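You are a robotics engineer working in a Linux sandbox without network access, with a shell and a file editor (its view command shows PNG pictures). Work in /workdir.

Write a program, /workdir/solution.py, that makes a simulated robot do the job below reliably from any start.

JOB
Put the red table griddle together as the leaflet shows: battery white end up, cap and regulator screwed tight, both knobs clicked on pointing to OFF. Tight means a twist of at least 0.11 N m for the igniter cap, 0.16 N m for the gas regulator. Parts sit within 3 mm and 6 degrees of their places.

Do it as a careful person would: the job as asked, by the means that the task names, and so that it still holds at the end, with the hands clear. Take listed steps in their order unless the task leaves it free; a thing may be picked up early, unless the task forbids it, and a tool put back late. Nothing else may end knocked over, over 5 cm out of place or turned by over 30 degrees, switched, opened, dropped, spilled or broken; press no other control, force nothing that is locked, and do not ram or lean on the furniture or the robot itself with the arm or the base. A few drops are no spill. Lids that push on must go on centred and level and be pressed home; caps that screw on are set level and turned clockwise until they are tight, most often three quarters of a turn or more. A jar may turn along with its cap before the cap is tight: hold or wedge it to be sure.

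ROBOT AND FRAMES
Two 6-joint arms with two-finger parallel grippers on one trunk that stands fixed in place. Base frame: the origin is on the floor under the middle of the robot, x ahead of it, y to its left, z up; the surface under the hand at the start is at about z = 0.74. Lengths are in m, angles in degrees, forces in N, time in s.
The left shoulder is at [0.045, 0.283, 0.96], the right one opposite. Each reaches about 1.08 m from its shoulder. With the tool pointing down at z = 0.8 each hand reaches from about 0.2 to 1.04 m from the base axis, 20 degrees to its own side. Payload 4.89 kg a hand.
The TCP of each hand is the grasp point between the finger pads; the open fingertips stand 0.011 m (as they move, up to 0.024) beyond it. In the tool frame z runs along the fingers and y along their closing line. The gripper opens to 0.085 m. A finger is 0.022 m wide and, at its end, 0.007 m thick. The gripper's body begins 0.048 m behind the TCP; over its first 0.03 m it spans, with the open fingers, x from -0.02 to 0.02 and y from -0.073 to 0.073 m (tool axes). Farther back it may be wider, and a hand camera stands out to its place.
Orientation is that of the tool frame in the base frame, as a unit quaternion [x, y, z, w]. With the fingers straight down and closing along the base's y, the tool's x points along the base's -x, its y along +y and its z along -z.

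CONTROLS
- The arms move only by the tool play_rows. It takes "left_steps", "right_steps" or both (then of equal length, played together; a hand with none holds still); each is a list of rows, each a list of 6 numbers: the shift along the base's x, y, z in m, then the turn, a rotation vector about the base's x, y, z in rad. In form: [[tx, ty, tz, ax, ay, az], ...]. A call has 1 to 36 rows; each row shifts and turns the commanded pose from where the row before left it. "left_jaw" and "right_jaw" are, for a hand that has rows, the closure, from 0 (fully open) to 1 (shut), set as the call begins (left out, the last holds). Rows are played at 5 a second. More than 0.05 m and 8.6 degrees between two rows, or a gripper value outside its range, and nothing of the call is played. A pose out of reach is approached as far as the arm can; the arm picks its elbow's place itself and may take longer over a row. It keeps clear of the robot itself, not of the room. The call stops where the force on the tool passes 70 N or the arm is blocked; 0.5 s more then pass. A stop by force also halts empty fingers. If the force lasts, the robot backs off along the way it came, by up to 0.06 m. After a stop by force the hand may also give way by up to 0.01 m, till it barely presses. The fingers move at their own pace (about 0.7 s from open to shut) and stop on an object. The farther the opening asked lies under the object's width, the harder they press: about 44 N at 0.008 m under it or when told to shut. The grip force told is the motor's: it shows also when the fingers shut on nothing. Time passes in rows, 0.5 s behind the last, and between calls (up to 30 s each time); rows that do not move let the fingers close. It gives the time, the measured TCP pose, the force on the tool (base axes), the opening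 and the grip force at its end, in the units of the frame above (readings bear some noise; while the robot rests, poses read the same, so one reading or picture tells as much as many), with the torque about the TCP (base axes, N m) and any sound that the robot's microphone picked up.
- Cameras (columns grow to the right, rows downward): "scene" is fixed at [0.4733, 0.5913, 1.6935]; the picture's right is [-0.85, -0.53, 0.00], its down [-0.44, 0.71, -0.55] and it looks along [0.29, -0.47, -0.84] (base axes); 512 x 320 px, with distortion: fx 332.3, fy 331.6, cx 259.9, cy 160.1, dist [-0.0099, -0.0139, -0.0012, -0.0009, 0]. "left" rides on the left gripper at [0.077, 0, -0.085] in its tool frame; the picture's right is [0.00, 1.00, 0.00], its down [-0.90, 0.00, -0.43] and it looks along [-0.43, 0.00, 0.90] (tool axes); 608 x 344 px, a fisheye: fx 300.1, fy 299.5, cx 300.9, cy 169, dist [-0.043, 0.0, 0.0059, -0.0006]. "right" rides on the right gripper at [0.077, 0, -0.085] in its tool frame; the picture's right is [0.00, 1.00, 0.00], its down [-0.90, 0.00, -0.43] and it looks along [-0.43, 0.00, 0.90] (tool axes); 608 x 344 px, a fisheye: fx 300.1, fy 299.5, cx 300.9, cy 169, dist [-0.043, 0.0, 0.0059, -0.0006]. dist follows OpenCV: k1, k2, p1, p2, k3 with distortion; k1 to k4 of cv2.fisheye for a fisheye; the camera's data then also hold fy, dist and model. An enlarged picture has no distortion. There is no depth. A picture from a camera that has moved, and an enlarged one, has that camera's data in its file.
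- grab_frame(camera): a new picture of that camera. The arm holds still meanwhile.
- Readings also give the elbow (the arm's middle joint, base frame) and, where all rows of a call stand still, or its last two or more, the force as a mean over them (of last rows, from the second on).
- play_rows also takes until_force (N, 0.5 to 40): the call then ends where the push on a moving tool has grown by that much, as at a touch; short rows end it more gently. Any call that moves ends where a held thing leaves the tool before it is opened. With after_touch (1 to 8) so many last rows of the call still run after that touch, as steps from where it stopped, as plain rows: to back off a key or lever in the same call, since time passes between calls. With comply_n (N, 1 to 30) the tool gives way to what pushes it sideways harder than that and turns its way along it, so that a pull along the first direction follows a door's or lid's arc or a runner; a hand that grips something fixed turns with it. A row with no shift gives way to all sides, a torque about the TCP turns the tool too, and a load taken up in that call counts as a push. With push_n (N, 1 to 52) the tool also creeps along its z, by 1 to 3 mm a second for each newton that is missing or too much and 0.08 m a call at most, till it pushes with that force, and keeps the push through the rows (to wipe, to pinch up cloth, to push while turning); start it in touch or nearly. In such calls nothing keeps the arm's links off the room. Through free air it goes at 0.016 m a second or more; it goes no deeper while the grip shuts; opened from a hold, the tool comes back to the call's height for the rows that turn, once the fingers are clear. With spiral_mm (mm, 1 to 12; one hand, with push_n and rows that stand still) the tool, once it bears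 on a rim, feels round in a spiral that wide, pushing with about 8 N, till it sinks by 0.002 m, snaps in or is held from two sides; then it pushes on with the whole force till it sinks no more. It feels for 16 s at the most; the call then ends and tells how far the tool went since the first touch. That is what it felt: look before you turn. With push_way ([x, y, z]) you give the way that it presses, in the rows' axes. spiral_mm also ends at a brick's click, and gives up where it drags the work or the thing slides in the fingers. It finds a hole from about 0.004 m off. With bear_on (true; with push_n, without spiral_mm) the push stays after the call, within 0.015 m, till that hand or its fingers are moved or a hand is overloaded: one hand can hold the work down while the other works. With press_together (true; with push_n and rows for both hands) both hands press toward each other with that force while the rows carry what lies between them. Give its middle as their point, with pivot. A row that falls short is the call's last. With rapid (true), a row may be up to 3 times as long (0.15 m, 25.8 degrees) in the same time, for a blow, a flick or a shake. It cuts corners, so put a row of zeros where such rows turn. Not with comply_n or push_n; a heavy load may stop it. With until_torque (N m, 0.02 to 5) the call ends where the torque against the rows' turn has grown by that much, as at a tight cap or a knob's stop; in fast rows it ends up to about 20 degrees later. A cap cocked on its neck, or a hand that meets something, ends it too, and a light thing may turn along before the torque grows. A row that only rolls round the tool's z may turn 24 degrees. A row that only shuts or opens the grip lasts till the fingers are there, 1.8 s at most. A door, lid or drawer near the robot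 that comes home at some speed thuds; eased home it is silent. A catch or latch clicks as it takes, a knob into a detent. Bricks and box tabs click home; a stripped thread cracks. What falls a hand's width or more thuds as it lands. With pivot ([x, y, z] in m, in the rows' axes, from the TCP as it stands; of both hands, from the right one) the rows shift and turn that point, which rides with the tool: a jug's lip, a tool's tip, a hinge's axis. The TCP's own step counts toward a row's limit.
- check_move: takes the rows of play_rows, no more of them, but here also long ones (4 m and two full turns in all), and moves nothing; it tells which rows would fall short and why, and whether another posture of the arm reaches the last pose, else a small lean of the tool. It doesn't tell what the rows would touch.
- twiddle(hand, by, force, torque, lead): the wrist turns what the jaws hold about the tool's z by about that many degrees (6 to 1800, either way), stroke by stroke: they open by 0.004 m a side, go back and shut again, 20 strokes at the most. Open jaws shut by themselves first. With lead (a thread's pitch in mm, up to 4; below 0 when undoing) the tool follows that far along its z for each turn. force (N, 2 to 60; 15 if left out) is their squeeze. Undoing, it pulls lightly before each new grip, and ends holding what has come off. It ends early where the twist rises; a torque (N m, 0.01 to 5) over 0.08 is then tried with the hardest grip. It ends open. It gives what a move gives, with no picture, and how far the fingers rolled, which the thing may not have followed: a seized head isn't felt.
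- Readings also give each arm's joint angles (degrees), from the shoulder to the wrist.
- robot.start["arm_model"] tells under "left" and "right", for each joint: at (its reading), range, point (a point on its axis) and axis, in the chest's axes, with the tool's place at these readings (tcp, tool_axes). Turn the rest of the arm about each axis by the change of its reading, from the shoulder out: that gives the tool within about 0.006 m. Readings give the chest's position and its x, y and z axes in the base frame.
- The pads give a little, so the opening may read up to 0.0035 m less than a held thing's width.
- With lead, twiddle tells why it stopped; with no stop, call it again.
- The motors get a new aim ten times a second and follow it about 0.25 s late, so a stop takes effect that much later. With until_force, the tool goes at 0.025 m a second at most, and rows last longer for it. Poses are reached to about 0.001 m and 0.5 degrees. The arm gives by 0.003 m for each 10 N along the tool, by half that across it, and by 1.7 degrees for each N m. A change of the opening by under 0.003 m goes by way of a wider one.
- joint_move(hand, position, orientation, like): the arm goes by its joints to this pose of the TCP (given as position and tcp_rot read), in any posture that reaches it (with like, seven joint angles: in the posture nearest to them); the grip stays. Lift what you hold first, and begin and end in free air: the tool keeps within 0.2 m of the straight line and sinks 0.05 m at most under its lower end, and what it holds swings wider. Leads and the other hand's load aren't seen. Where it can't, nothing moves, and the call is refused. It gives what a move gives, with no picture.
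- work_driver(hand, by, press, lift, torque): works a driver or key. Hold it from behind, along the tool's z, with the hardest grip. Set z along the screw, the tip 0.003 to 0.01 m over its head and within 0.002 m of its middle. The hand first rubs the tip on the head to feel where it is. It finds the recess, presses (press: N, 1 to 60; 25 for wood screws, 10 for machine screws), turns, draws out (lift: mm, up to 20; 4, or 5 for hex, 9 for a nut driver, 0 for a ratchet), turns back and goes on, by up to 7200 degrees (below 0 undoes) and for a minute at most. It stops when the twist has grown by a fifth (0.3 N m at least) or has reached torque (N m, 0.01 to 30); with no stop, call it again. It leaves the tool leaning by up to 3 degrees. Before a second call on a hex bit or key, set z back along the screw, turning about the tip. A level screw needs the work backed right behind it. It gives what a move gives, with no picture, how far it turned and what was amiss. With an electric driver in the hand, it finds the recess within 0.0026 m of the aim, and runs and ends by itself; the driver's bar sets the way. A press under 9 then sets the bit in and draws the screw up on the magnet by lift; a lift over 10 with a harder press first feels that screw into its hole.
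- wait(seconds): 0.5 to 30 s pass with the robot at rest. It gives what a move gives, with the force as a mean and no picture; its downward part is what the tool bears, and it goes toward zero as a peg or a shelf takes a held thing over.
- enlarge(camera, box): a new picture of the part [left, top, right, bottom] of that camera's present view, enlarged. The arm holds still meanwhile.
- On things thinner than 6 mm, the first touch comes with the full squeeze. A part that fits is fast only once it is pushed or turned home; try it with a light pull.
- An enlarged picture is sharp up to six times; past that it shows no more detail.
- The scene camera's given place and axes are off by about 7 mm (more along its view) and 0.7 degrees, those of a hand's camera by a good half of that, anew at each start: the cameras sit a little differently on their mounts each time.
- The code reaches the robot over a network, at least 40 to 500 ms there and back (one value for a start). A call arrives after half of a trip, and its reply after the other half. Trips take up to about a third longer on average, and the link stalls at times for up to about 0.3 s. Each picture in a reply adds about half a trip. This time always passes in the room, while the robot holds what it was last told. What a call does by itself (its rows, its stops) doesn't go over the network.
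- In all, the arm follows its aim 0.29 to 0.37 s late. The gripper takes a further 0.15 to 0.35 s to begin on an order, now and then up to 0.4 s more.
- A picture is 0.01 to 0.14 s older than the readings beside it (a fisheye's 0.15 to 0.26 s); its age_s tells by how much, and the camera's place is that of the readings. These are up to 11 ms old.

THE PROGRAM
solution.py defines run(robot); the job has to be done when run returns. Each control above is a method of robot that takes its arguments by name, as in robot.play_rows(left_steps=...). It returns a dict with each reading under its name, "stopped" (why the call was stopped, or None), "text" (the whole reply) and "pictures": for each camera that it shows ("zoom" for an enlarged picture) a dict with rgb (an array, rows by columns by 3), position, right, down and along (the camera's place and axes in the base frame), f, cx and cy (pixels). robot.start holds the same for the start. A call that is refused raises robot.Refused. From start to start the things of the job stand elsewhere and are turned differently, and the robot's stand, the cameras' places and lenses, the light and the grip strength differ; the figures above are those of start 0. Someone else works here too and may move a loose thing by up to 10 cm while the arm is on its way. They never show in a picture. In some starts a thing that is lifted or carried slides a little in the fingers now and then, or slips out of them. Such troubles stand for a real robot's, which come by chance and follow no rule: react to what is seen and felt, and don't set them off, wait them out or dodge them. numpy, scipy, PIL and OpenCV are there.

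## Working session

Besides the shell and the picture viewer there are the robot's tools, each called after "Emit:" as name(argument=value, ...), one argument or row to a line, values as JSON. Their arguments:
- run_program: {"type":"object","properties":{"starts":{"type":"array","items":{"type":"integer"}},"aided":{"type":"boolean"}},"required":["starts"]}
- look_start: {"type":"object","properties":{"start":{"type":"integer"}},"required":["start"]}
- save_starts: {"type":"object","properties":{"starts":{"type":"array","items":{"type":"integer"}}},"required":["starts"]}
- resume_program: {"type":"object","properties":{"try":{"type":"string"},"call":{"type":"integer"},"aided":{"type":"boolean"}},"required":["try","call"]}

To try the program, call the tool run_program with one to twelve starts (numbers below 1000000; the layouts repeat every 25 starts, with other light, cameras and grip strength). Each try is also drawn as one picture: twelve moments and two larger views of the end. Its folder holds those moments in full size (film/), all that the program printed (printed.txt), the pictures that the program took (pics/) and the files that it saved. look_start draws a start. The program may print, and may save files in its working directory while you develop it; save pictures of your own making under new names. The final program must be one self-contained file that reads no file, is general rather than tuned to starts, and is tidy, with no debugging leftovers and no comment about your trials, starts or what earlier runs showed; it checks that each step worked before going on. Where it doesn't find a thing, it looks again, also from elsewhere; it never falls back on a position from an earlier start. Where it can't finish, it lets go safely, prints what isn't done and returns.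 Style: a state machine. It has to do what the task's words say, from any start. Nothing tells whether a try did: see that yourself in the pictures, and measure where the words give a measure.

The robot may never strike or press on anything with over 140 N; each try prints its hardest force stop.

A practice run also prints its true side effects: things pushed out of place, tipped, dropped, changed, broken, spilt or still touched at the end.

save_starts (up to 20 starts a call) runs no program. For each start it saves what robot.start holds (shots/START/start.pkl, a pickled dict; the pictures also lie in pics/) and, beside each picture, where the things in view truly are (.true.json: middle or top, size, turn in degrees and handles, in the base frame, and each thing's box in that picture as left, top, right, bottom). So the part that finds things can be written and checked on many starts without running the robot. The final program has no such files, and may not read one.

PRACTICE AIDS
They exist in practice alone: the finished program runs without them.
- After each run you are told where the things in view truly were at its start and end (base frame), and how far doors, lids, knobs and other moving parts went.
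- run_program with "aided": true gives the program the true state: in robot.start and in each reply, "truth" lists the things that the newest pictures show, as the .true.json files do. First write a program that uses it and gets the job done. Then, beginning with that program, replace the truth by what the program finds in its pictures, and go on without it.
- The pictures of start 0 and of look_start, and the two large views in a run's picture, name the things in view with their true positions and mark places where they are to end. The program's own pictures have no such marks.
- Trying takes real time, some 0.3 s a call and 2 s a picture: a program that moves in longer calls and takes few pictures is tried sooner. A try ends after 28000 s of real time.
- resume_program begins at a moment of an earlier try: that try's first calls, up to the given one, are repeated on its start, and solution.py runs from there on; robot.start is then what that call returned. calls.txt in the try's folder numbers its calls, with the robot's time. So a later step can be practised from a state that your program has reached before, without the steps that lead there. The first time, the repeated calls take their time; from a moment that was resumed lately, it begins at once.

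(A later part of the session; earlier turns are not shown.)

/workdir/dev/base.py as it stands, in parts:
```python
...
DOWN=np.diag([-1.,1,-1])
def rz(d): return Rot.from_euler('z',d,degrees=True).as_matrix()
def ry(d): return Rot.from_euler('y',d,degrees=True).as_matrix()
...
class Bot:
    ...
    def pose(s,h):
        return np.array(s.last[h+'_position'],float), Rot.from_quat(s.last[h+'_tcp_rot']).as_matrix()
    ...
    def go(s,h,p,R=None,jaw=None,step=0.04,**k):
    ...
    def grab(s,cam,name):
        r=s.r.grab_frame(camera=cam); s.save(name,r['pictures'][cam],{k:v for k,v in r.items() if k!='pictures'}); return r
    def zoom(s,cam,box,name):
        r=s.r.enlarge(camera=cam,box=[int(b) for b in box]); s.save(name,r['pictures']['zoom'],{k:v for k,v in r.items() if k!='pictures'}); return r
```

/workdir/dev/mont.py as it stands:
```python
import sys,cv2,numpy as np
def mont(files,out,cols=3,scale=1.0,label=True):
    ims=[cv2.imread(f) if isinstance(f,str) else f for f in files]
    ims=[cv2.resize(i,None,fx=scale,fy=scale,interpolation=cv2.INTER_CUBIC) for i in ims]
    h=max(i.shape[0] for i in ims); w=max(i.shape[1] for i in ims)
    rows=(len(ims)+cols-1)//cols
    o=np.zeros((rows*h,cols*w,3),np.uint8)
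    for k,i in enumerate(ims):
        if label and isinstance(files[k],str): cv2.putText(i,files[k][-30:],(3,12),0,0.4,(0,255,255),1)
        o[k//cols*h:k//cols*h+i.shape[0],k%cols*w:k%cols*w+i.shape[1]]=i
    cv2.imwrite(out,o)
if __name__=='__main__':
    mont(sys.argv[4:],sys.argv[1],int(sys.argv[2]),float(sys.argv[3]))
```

View /workdir/runs/003_start0/film.png

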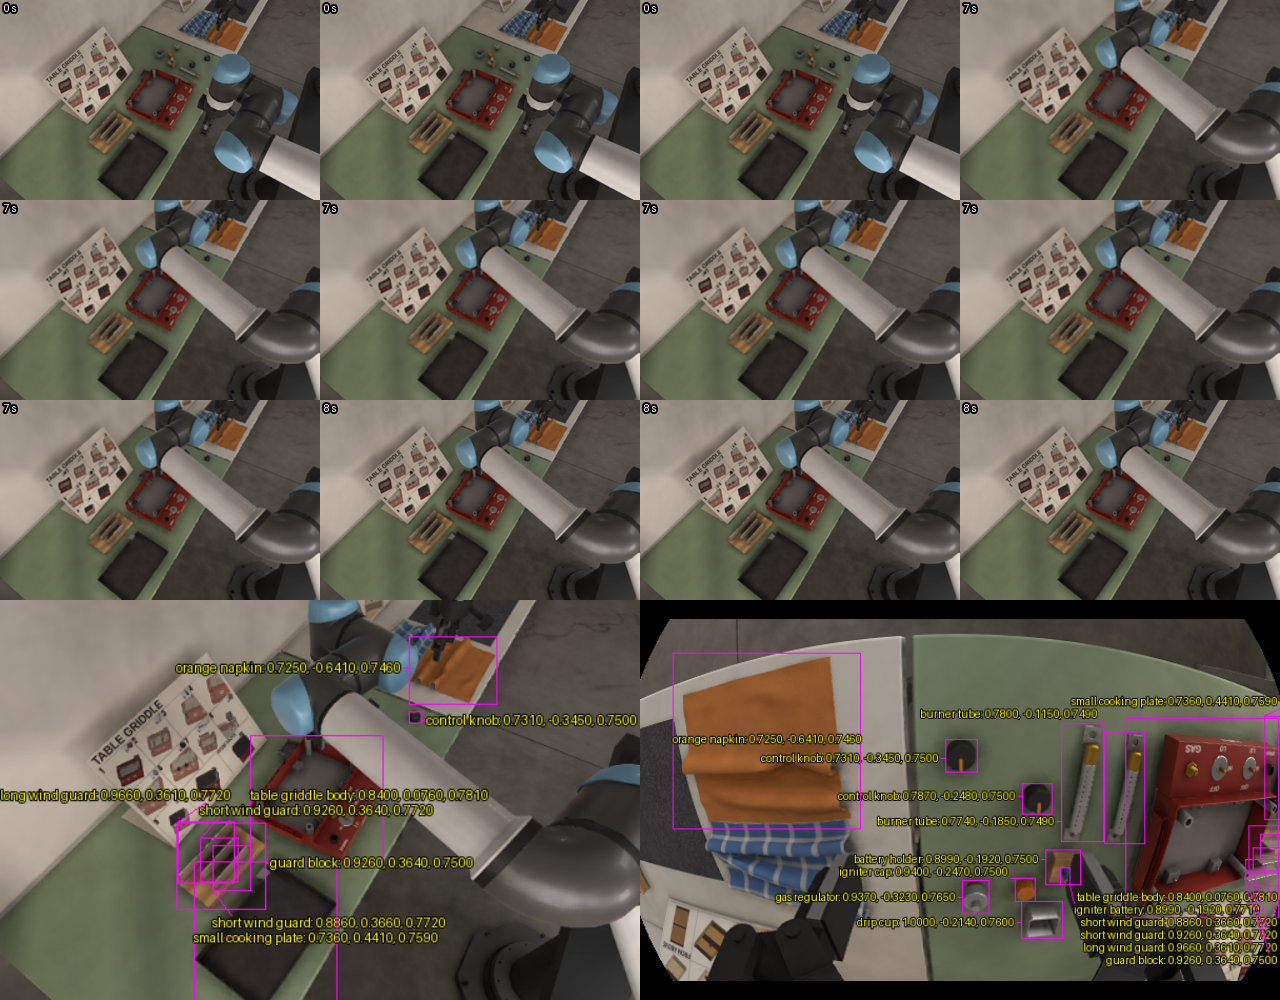

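```bash
cd /workdir; python3 dev/mont.py dev/m.png 2 1 runs/003_start0/{leaf0,body0,leaf1,leaf2}.png
```

```text
(no output)
```

View /workdir/dev/m.png

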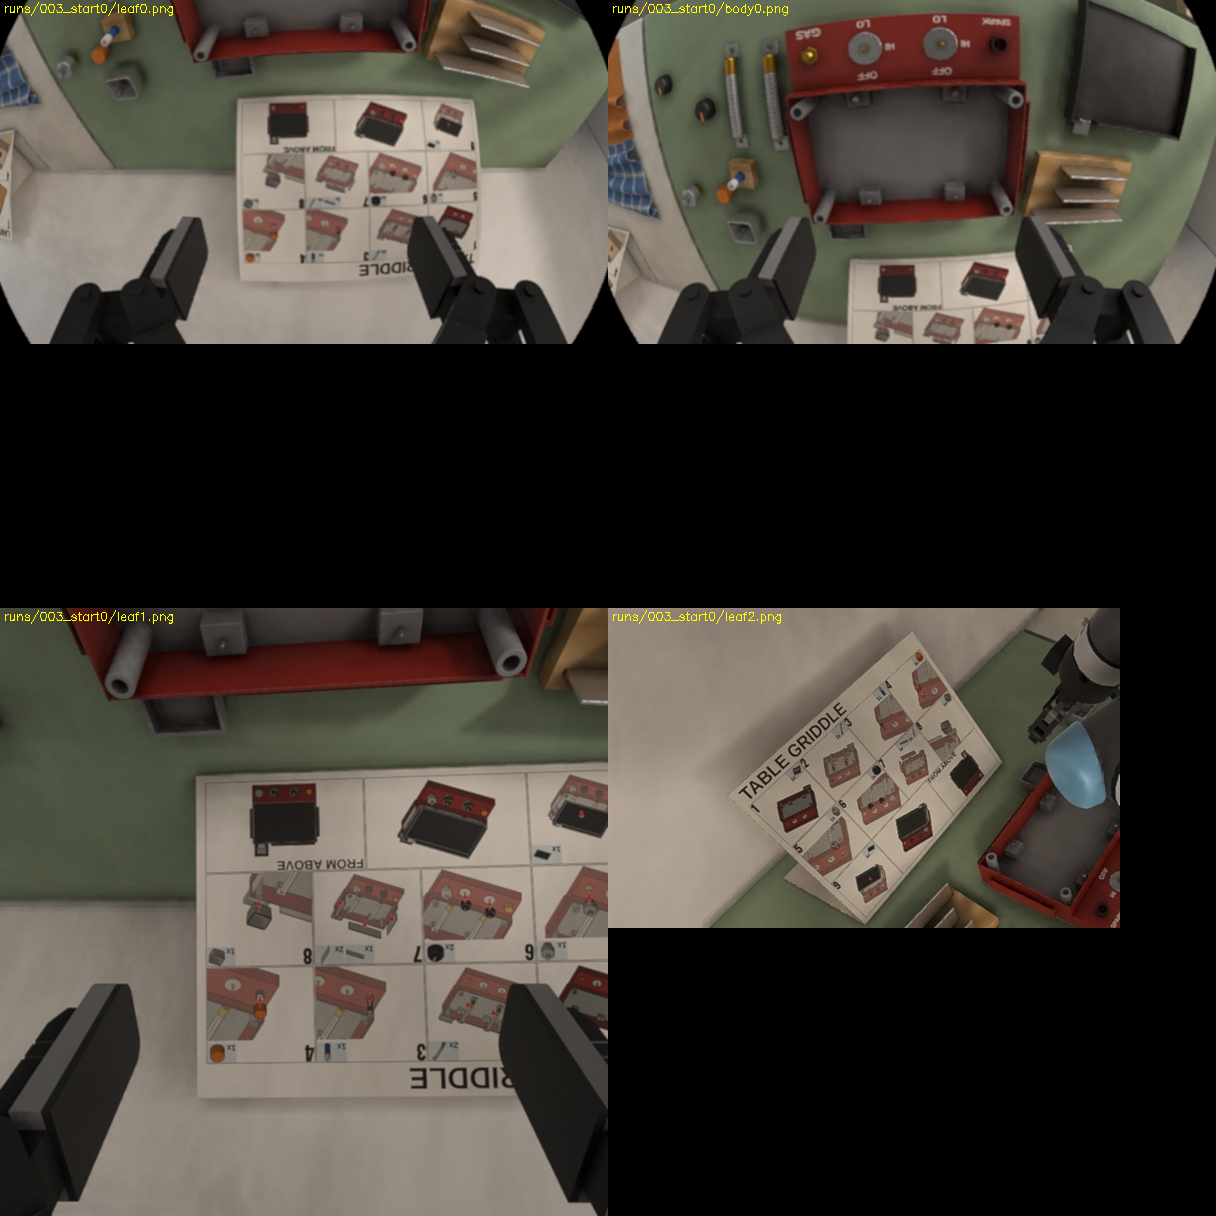

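```bash
cd /workdir; cat >> dev/base.py <<'E'
def project(pic,P):
    P=np.atleast_2d(np.array(P,float))-pic['position']
    c=np.stack([P@pic['right'],P@pic['down'],P@pic['along']],1)
    if pic.get('model')=='fisheye':
        r=np.hypot(c[:,0],c[:,1])+1e-12; th=np.arctan2(r,c[:,2]); k=pic['dist']
        td=th*(1+k[0]*th**2+k[1]*th**4+k[2]*th**6+k[3]*th**8)
        x,y=c[:,0]/r*td,c[:,1]/r*td
    else:
        x,y=c[:,0]/c[:,2],c[:,1]/c[:,2]
        if pic.get('model')=='radial':
            k1,k2,p1,p2,k3=pic['dist']; r2=x*x+y*y; g=1+k1*r2+k2*r2**2+k3*r2**3
            x,y=x*g+2*p1*x*y+p2*(r2+2*x*x),y*g+p1*(r2+2*y*y)+2*p2*x*y
    return np.stack([pic['cx']+pic['f']*x,pic['cy']+pic.get('fy',pic['f'])*y],1)
def ray(pic,uv):
    uv=np.atleast_2d(np.array(uv,float))
    x=(uv[:,0]-pic['cx'])/pic['f']; y=(uv[:,1]-pic['cy'])/pic.get('fy',pic['f'])
    if pic.get('model')=='fisheye':
        td=np.hypot(x,y)+1e-12; th=td.copy(); k=pic['dist']
        for _ in range(10): th=td/(1+k[0]*th**2+k[1]*th**4+k[2]*th**6+k[3]*th**8)
        c=np.stack([x/td*np.sin(th),y/td*np.sin(th),np.cos(th)],1)
    else: c=np.stack([x,y,np.ones_like(x)],1)
    d=c@np.array([pic['right'],pic['down'],pic['along']])
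    return d/np.linalg.norm(d,axis=1,keepdims=True)
def onplane(pic,uv,z):
    d=ray(pic,uv); return pic['position']+d*((z-pic['position'][2])/d[:,2])[:,None]
CAM=np.array([0.077,0,-0.085])
def campose(target,dist,pitch=0,yaw=0):
    # TCP pose so that the camera looks at target; pitch 0 = camera straight down
    R=rz(yaw)@ry(25.5-pitch)@DOWN
    along=R@np.array([-0.431,0,0.902])
    return np.array(target)-along*dist-R@CAM,R
E
cat dev/base.py > solution.py; cat >> solution.py <<'E'
def run(robot):
    b=Bot(robot)
    r=b.go('left',[0.88,0.10,1.08],ry(-25)@DOWN,jaw=0)
    r=b.grab('left','leaf0')
    pic=r['pictures']['left']
    r=b.go('left',[0.9,0.10,1.08],ry(-38)@DOWN,jaw=0)
    r=b.grab('left','leaf1')
    for j,(y0,y1) in enumerate([(50,130),(110,190),(170,250)]):
        for i,x0 in enumerate(range(170,450,70)):
            b.zoom('left',[x0-10,y0-10,x0+90,y0+90],f'lz{j}{i}')
    b.go('left',[0.78,0.08,1.05],DOWN)
    r=b.grab('left','body0'); pic=r['pictures']['left']
    b.zoom('left',[170,0,440,250],'body1')
    for j,y0 in enumerate([5,80,160]):
        for i,x0 in enumerate([170,250,330]):
            b.zoom('left',[x0,y0,x0+100,y0+100],f'bz{j}{i}')
E
```

```text
(no output)
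```

Emit:
run_program(
  starts=[0],
  aided=true,
)

```text
start 0: the program ran to its end; ended at 23 s after 28 calls; force stops 0; side effects: none; picture: runs/004_start0/film.png
truly, at the start (base frame, m): table griddle body middle [0.84, 0.076, 0.781], turned -87.0 degrees; burner tube middle [0.78, -0.115, 0.749], turned -90.0 degrees; burner tube middle [0.774, -0.185, 0.749], turned -92.0 degrees; igniter battery middle [0.899, -0.192, 0.771], turned -94.0 degrees; short wind guard middle [0.886, 0.366, 0.772], turned -93.0 degrees; short wind guard middle [0.926, 0.364, 0.772], turned -93.0 degrees; long wind guard middle [0.966, 0.361, 0.772], turned -93.0 degrees; drip cup middle [1.0, -0.214, 0.76], turned -90.0 degrees; small cooking plate middle [0.736, 0.441, 0.759], turned -93.0 degrees; control knob middle [0.787, -0.248, 0.75], turned -86.0 degrees; control knob middle [0.731, -0.345, 0.75], turned -88.0 degrees; igniter cap middle [0.94, -0.247, 0.75], turned -98.0 degrees; gas regulator middle [0.937, -0.323, 0.765], turned -85.0 degrees; battery holder middle [0.899, -0.192, 0.75], turned -94.0 degrees; orange napkin middle [0.725, -0.641, 0.746]
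truly, at the end (base frame, m): table griddle body middle [0.84, 0.076, 0.781], turned -87.0 degrees; burner tube middle [0.78, -0.115, 0.749], turned -90.0 degrees; burner tube middle [0.774, -0.185, 0.749], turned -92.0 degrees; igniter battery middle [0.899, -0.192, 0.771], turned -94.0 degrees; short wind guard middle [0.886, 0.366, 0.772], turned -93.0 degrees; short wind guard middle [0.926, 0.364, 0.772], turned -93.0 degrees; long wind guard middle [0.966, 0.361, 0.772], turned -93.0 degrees; drip cup middle [1.0, -0.214, 0.76], turned -90.0 degrees; small cooking plate middle [0.736, 0.441, 0.759], turned -93.0 degrees; control knob middle [0.787, -0.248, 0.75], turned -86.0 degrees; control knob middle [0.731, -0.345, 0.75], turned -88.0 degrees; igniter cap middle [0.94, -0.247, 0.75], turned -98.0 degrees; gas regulator middle [0.937, -0.323, 0.765], turned -85.0 degrees; battery holder middle [0.899, -0.192, 0.75], turned -94.0 degrees; orange napkin middle [0.725, -0.641, 0.746]; guard block middle [0.926, 0.364, 0.75], turned -93.0 degrees
```

```bash
cd /workdir; python3 - <<'E'
import sys; sys.path.insert(0,'dev')
from base import *
import glob
# stitch zooms into one virtual pinhole picture
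def stitch(files,f,size,center_pic,c):
    W,H=size
    u,v=np.meshgrid(np.arange(W),np.arange(H))
    out=np.zeros((H,W,3),np.uint8)
    cam=center_pic
    d=((u-c[0])/f)[...,None]*cam['right']+((v-c[1])/f)[...,None]*cam['down']+cam['along']
    for fn in files:
        p=pickle.load(open(fn,'rb'))[0]
        uv=project(p,d.reshape(-1,3)+p['position']).reshape(H,W,2).astype(np.float32)
        h,w=p['rgb'].shape[:2]
        m=(uv[...,0]>=0)&(uv[...,0]<w-1)&(uv[...,1]>=0)&(uv[...,1]<h-1)
        out[m]=cv2.remap(p['rgb'],uv[...,0],uv[...,1],cv2.INTER_CUBIC)[m]
    return out[::-1,::-1,::-1]
d='runs/004_start0/'
p=pickle.load(open(d+'leaf1.pkl','rb'))[0]
cv2.imwrite('dev/leaf.png',stitch([d+'leaf1.pkl']+sorted(glob.glob(d+'lz*.pkl')),1700,(1900,1400),p,(850,850)))
p=pickle.load(open(d+'body0.pkl','rb'))[0]
cv2.imwrite('dev/body.png',stitch([d+'body0.pkl']+sorted(glob.glob(d+'bz*.pkl')),1500,(1500,1400),p,(750,950)))
for f in ['lz00','lz11','bz00']:
    q=pickle.load(open(d+f+'.pkl','rb'))[0]; print({k:v for k,v in q.items() if k!='rgb'},q['rgb'].shape)
E
```

```text
{'position': array([0.7874, 0.0981, 1.1007]), 'right': array([-2.0e-04,  1.0e+00, -1.1e-03]), 'down': array([0.4437, 0.001 , 0.8961]), 'along': array([ 8.961e-01, -3.000e-04, -4.437e-01]), 'f': 1444.9, 'cx': 807.0, 'cy': 744.9, 'age_s': 0.233} (608, 608, 3)
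{'position': array([0.7874, 0.0981, 1.1007]), 'right': array([-3.0e-04,  1.0e+00, -1.1e-03]), 'down': array([0.4438, 0.001 , 0.8961]), 'along': array([ 8.961e-01, -3.000e-04, -4.438e-01]), 'f': 1752.7, 'cx': 432.9, 'cy': 421.5, 'age_s': 0.245} (608, 608, 3)
{'position': array([0.7033, 0.079 , 1.1359]), 'right': array([-1.0e-04,  1.0e+00,  1.1e-03]), 'down': array([ 9.020e-01, -4.000e-04,  4.317e-01]), 'along': array([ 0.4317,  0.0011, -0.902 ]), 'f': 1317.9, 'cx': 730.1, 'cy': 895.8, 'age_s': 0.224} (608, 608, 3)
```

View /workdir/dev/leaf.png

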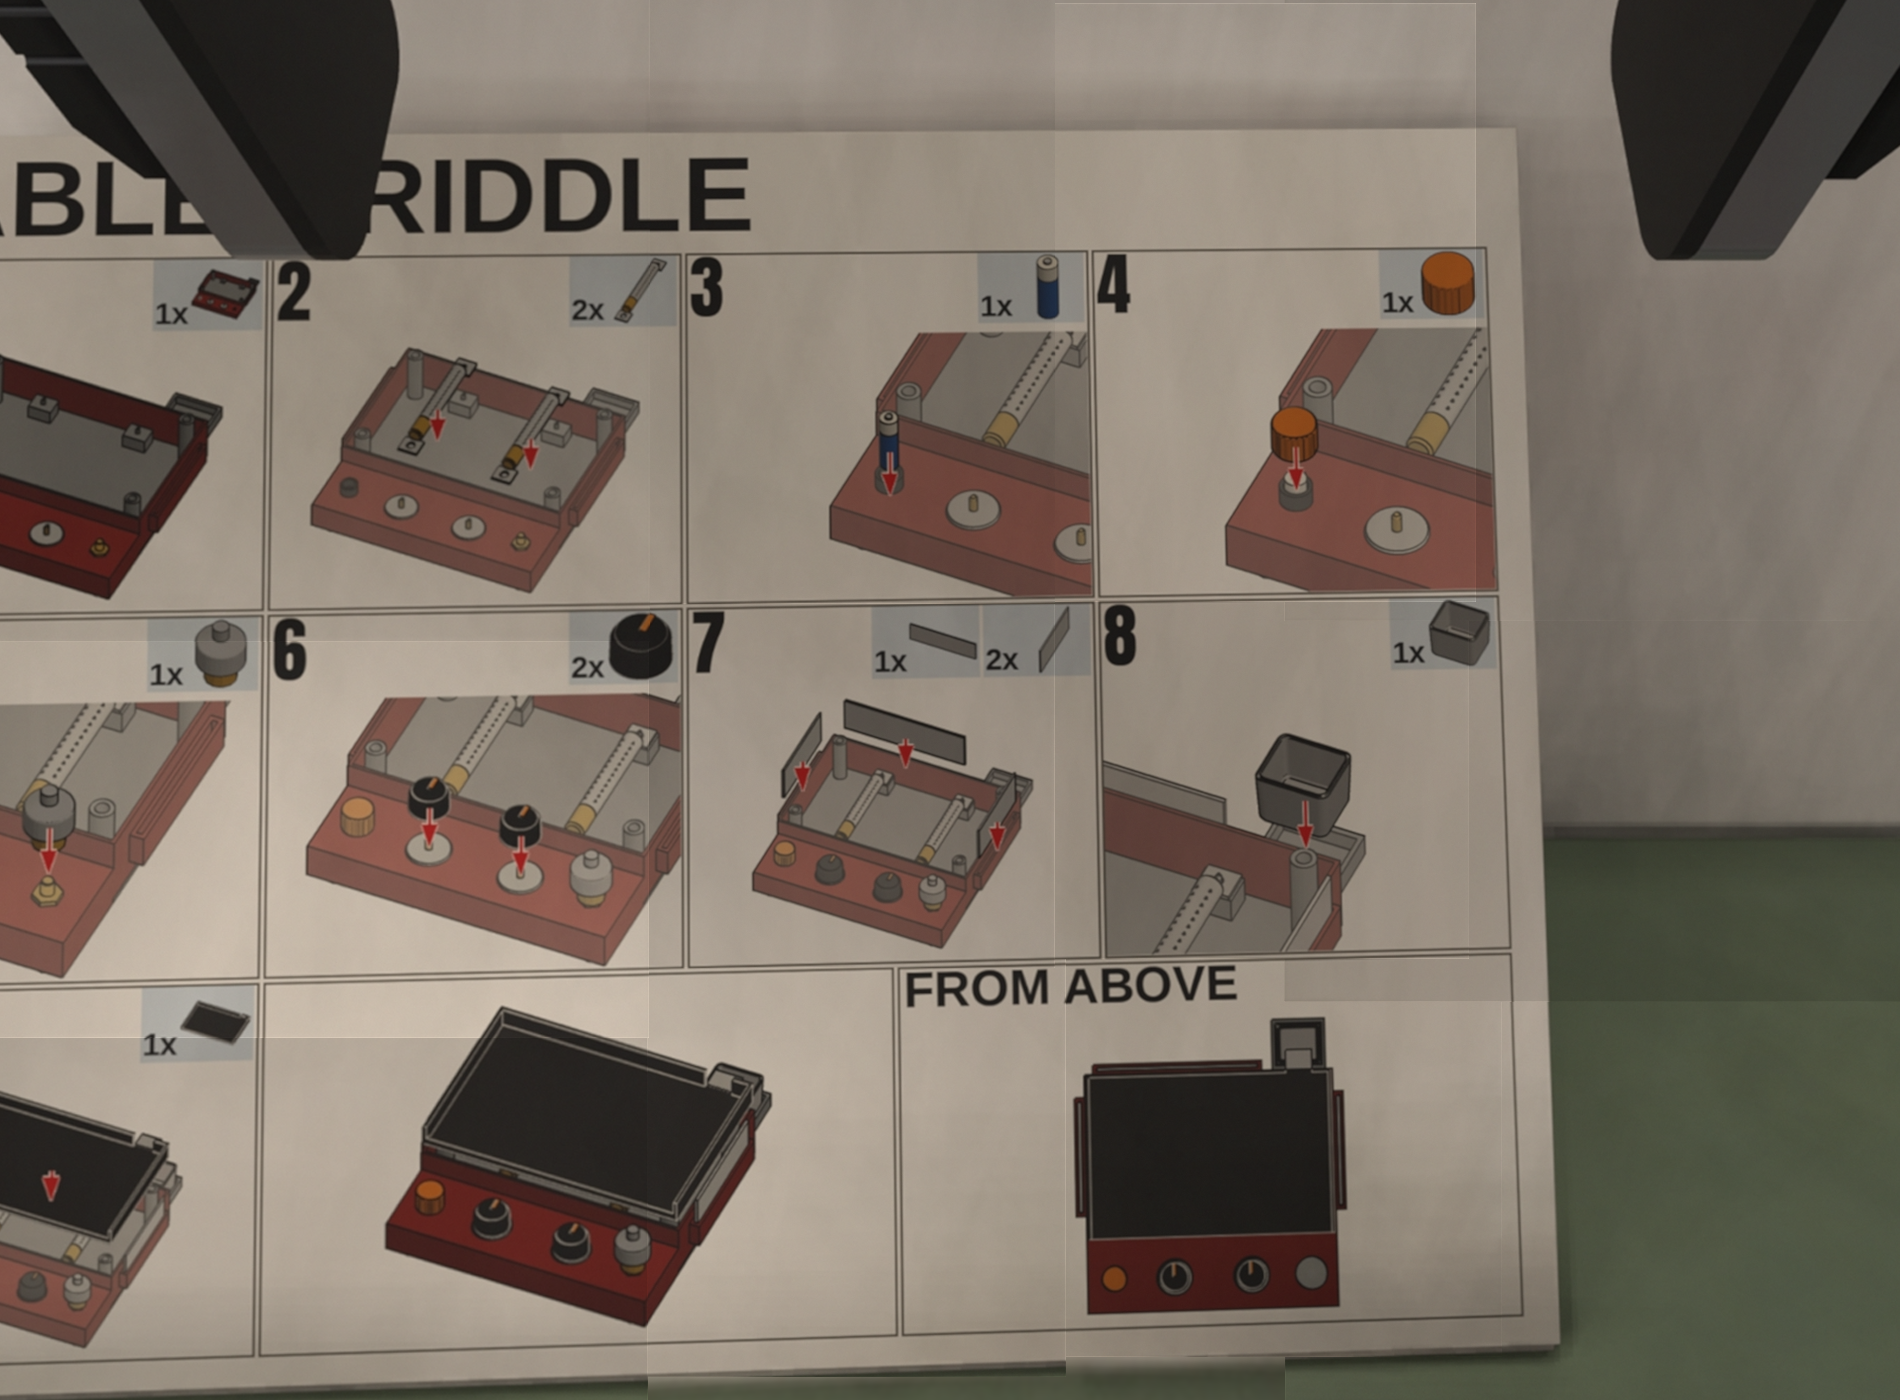

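View /workdir/dev/body.png

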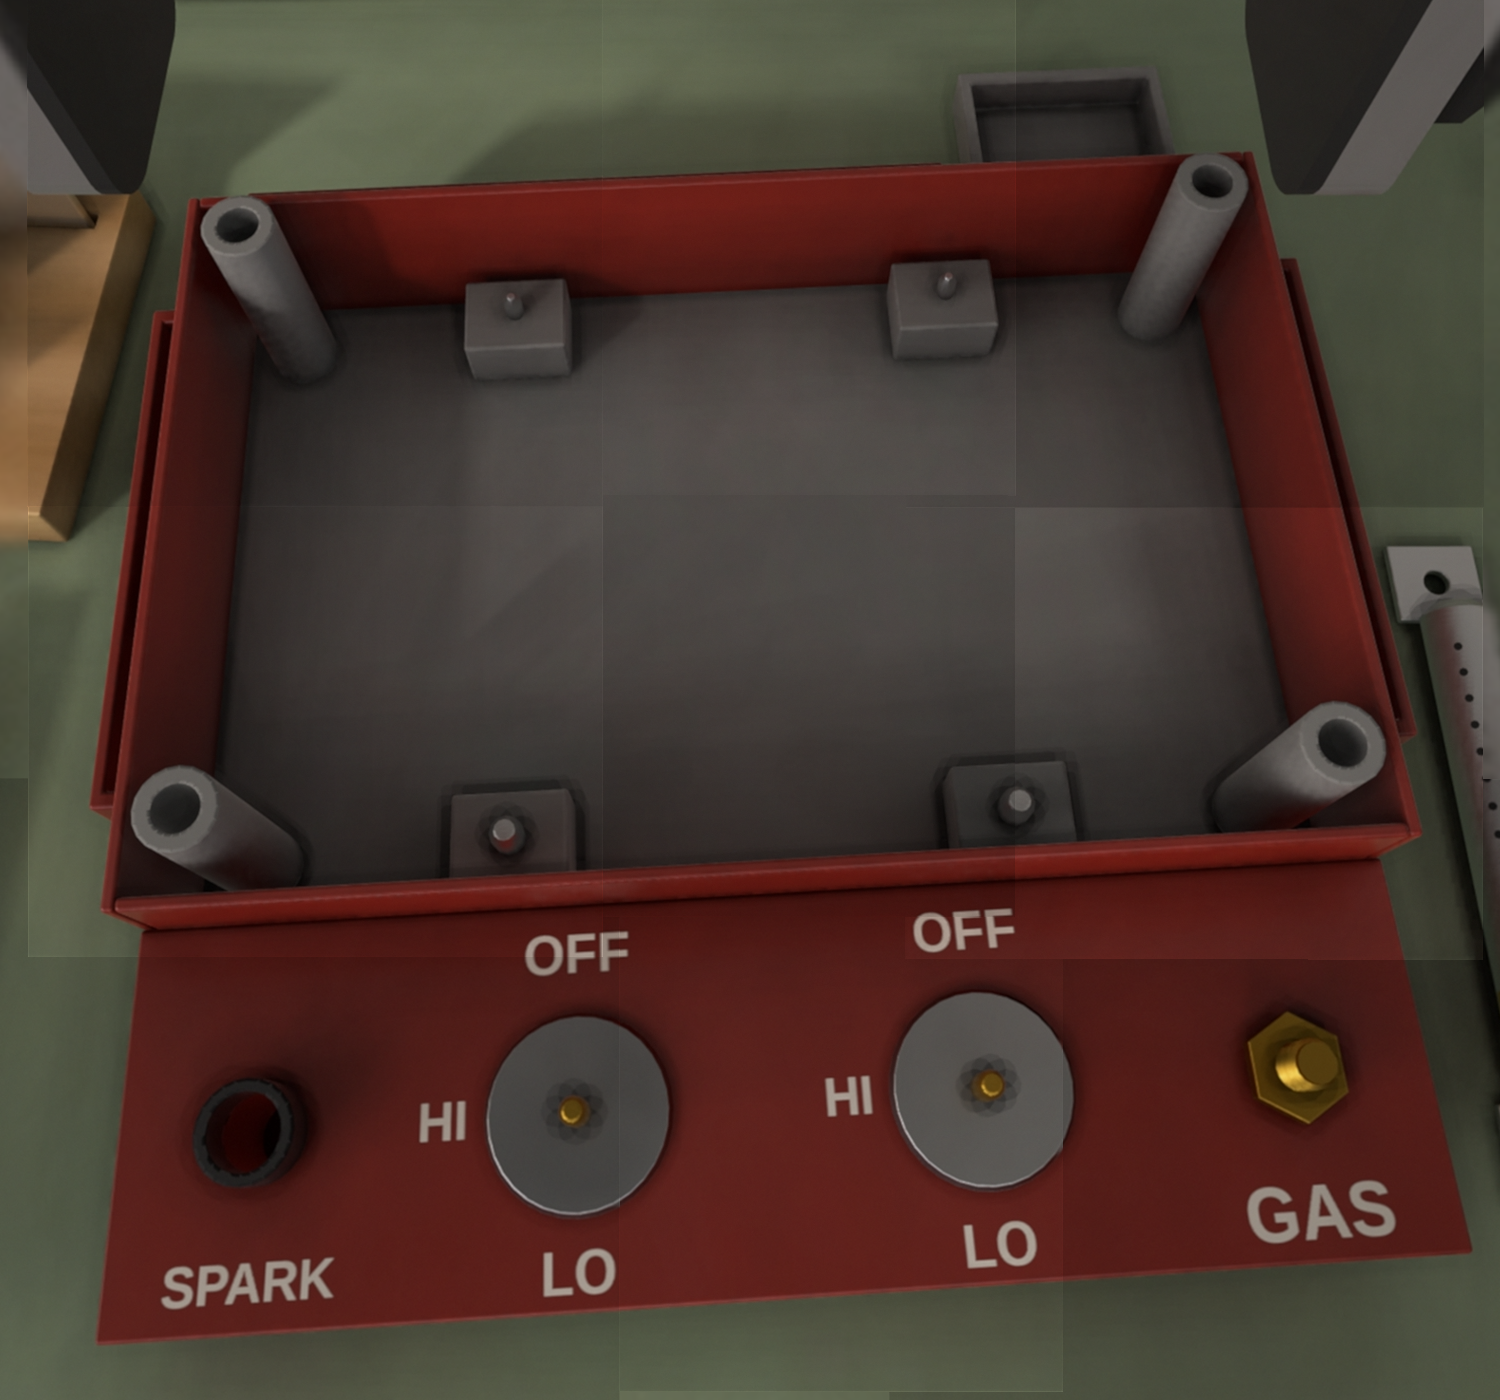

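```bash
cd /workdir
cat >> dev/base.py <<'E'
class Kin:
    def __init__(s,start,h):
        m=start['arm_model'][h]; keep=[0,1,3,4,5,6]
        C=np.array(start['chest axes']).T; o=np.array(start['chest position'])
        s.at=np.radians(m['at'])[keep]; s.rng=np.radians(m['range'])[keep]
        s.pt=(np.array(m['point'])@C.T+o)[keep]; a=(np.array(m['axis'])@C.T)[keep]; s.ax=a/np.linalg.norm(a,axis=1,keepdims=True)
        s.p=C@m['tcp']+o; s.R=Rot.from_matrix(C@np.array(m['tool_axes']).T).as_matrix()
    def fk(s,q):
        R=np.eye(3); t=np.zeros(3); A=[];P=[]
        for a,c,d in zip(s.ax,s.pt,q-s.at):
            A.append(R@a); P.append(R@c+t)
            Ri=Rot.from_rotvec(a*d).as_matrix(); t=t+R@(c-Ri@c); R=R@Ri
        return R@s.p+t,R@s.R,np.array(A),np.array(P)
    def ik(s,p,R,q=None):
        q=(s.at if q is None else q).copy()
        for i in range(80):
            p1,R1,A,P=s.fk(q)
            e=np.r_[p-p1,0.3*Rot.from_matrix(R@R1.T).as_rotvec()]
            if np.linalg.norm(e)<1e-4: return q
            J=np.vstack([np.cross(A,p1-P).T,0.3*A.T])
            dq=np.linalg.solve(J.T@J+1e-4*np.eye(6),J.T@e)
            q=np.clip(q+dq*min(1,0.3/np.abs(dq).max()),s.rng[:,0],s.rng[:,1])
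        return None
E
cat dev/base.py > solution.py; cat >> solution.py <<'E'
def run(robot):
    b=Bot(robot)
    K={h:Kin(robot.start,h) for h in ['left','right']}
    def view(h,name,target,size,dist,pitch,yaw):
        p,R=campose(target,dist,pitch,yaw)
        q=K[h].ik(p,R)
        if q is None or q[2]<np.radians(12) or p[2]<0.855: print('skip',name,p,q); return
        p0,R0=b.pose(h)
        b.go(h,p,R)
        if np.linalg.norm(b.pose(h)[0]-p)>0.003: print('short',name)
        w=size/dist*300/2
        b.zoom(h,[301-w,169-w,301+w,169+w],name)
    h='right'
    T=dict(burner=([0.774,-0.185,0.749],0.2,0.25),knob=([0.787,-0.248,0.75],0.07,0.22),cap=([0.94,-0.247,0.75],0.07,0.22),reg=([0.937,-0.323,0.765],0.08,0.22),
       batt=([0.899,-0.192,0.765],0.08,0.22),cup=([1.0,-0.214,0.76],0.09,0.24))
    for n,(t,s,d) in T.items():
        for k,(pitch,yaw) in enumerate([(8,0),(30,0),(45,0),(45,60)]):
            view(h,f'{n}_{k}',t,s,d,pitch,yaw)
    for k,(t,s,d,pitch,yaw) in enumerate([([0.82,0.076,0.78],0.36,0.36,25,0),([0.82,0.076,0.78],0.36,0.36,30,60),([0.82,0.076,0.78],0.36,0.36,35,100),([0.82,0.076,0.78],0.36,0.4,50,20),
        ([0.97,-0.02,0.77],0.12,0.25,40,70),([0.73,0.0,0.78],0.13,0.22,45,0),([0.73,0.0,0.78],0.13,0.22,45,80),([0.85,-0.07,0.78],0.17,0.22,10,70),([0.85,-0.07,0.78],0.17,0.25,50,90)]):
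        view(h,f'bodyR_{k}',t,s,d,pitch,yaw)
    b.go(h,[0.65,-0.35,1.05],DOWN)
    h='left'
    for k,(t,s,d,pitch,yaw) in enumerate([([0.82,0.076,0.78],0.36,0.36,25,0),([0.82,0.076,0.78],0.36,0.36,30,-60),([0.82,0.076,0.78],0.36,0.36,35,-100),([0.82,0.076,0.78],0.36,0.4,50,-20),
        ([0.94,0.1,0.78],0.22,0.28,35,-90),([0.73,0.15,0.78],0.13,0.22,45,0),([0.73,0.15,0.78],0.13,0.22,45,-80),([0.73,0.18,0.78],0.07,0.22,5,0),([0.83,0.22,0.78],0.17,0.22,10,-30),([0.83,0.22,0.78],0.17,0.25,50,-90)]):
        view(h,f'bodyL_{k}',t,s,d,pitch,yaw)
    for k,(pitch,yaw) in enumerate([(15,0),(45,0),(40,-80),(40,80)]):
        view(h,f'guard_{k}',[0.926,0.364,0.77],0.24,0.3,pitch,yaw)
    for k,(pitch,yaw) in enumerate([(10,0),(50,0),(45,-80),(45,80)]):
        view(h,f'plate_{k}',[0.736,0.441,0.76],0.34,0.36,pitch,yaw)
E
```

```text
(no output)
```

Emit:
run_program(
  starts=[0],
)

```text
start 0: the program ran to its end; ended at 134 s after 77 calls; force stops 0; side effects: none; picture: runs/005_start0/film.png
truly, at the start (base frame, m): table griddle body middle [0.84, 0.076, 0.781], turned -87.0 degrees; burner tube middle [0.78, -0.115, 0.749], turned -90.0 degrees; burner tube middle [0.774, -0.185, 0.749], turned -92.0 degrees; igniter battery middle [0.899, -0.192, 0.771], turned -94.0 degrees; short wind guard middle [0.886, 0.366, 0.772], turned -93.0 degrees; short wind guard middle [0.926, 0.364, 0.772], turned -93.0 degrees; long wind guard middle [0.966, 0.361, 0.772], turned -93.0 degrees; drip cup middle [1.0, -0.214, 0.76], turned -90.0 degrees; small cooking plate middle [0.736, 0.441, 0.759], turned -93.0 degrees; control knob middle [0.787, -0.248, 0.75], turned -86.0 degrees; control knob middle [0.731, -0.345, 0.75], turned -88.0 degrees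; igniter cap middle [0.94, -0.247, 0.75], turned -98.0 degrees; gas regulator middle [0.937, -0.323, 0.765], turned -85.0 degrees; battery holder middle [0.899, -0.192, 0.75], turned -94.0 degrees; orange napkin middle [0.725, -0.641, 0.746]
truly, at the end (base frame, m): table griddle body middle [0.84, 0.076, 0.781], turned -87.0 degrees; burner tube middle [0.78, -0.115, 0.749], turned -90.0 degrees; burner tube middle [0.774, -0.185, 0.749], turned -92.0 degrees; igniter battery middle [0.899, -0.192, 0.771], turned -94.0 degrees; short wind guard middle [0.886, 0.366, 0.772], turned -93.0 degrees; short wind guard middle [0.926, 0.364, 0.772], turned -93.0 degrees; long wind guard middle [0.966, 0.361, 0.772], turned -93.0 degrees; drip cup middle [1.0, -0.214, 0.76], turned -90.0 degrees; small cooking plate middle [0.736, 0.441, 0.759], turned -93.0 degrees; control knob middle [0.787, -0.248, 0.75], turned -86.0 degrees; control knob middle [0.731, -0.345, 0.75], turned -88.0 degrees; igniter cap middle [0.94, -0.247, 0.75], turned -98.0 degrees; gas regulator middle [0.937, -0.323, 0.765], turned -85.0 degrees; guard block middle [0.926, 0.364, 0.75], turned -93.0 degrees; battery holder middle [0.899, -0.192, 0.75], turned -94.0 degrees; orange napkin middle [0.725, -0.641, 0.746]
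skip knob_2 [ 0.73233508 -0.248       0.85098481] [0.063933   0.5618487  1.78188794 2.68348471 1.59193247 0.05992364]
skip knob_3 [ 0.75966754 -0.29534121  0.85098481] [-0.12091207  0.60543629  1.63685177  2.38012578  1.25852562 -1.1467569 ]
skip cap_0 [ 0.95711683 -0.247       0.86354823] None
skip cap_2 [ 0.88533508 -0.247       0.85098481] [0.05235805 0.84717725 1.24544769 2.43257487 1.58808371 0.04900762]
skip cap_3 [ 0.91266754 -0.29434121  0.85098481] [-0.09658285  0.93238994  1.02673144  2.10471441  1.26195843 -1.12145208]
skip reg_0 [ 0.95411683 -0.323       0.87854823] None
skip batt_0 [ 0.91611683 -0.192       0.87854823] None
skip cup_0 [ 1.01432052 -0.214       0.89334537] None
skip cup_1 [ 0.9633257  -0.214       0.88900023] [0.0810097  1.29841358 0.14881913 1.52570144 1.57702914 0.08038936]
skip bodyR_4 [ 0.94778616 -0.08103203  0.89832556] None
skip bodyR_7 [ 0.85449539 -0.05764903  0.89407643] None
skip bodyL_4 [0.94       0.17073633 0.93805274] None
skip guard_0 [0.90839868 0.364      0.96202303] None
short plate_1
```

```bash
cd /workdir; ls runs/005*/*.png | xargs -n1 basename | tr '\n' ' '
```

```text
batt_1.png batt_2.png batt_3.png bodyL_0.png bodyL_1.png bodyL_2.png bodyL_3.png bodyL_5.png bodyL_6.png bodyL_7.png bodyL_8.png bodyL_9.png bodyR_0.png bodyR_1.png bodyR_2.png bodyR_3.png bodyR_5.png bodyR_6.png bodyR_8.png burner_0.png burner_1.png burner_2.png burner_3.png cap_1.png cup_2.png cup_3.png film.png guard_1.png guard_2.png guard_3.png knob_0.png knob_1.png plate_0.png plate_1.png plate_2.png plate_3.png reg_1.png reg_2.png reg_3.png 
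```

```bash
cd /workdir; cat > dev/mr.py <<'E'
import sys,cv2
from mont import mont
ims=[]
for f in sys.argv[4:]:
    i=cv2.imread(f)[::-1,::-1].copy(); cv2.putText(i,f.split('/')[-1],(3,16),0,0.6,(0,255,255),1); ims.append(i)
mont(ims,sys.argv[1],int(sys.argv[2]),float(sys.argv[3]))
E
d=runs/005_start0; python3 dev/mr.py dev/m.png 4 0.75 $d/{burner_0,burner_2,burner_3,knob_0,knob_1,cap_1,reg_1,reg_3,batt_1,batt_3,cup_2,cup_3}.png
python3 dev/mr.py dev/m2.png 3 0.9 $d/{guard_1,guard_2,guard_3,plate_0,plate_2,plate_3}.png
```

```text
(no output)
```

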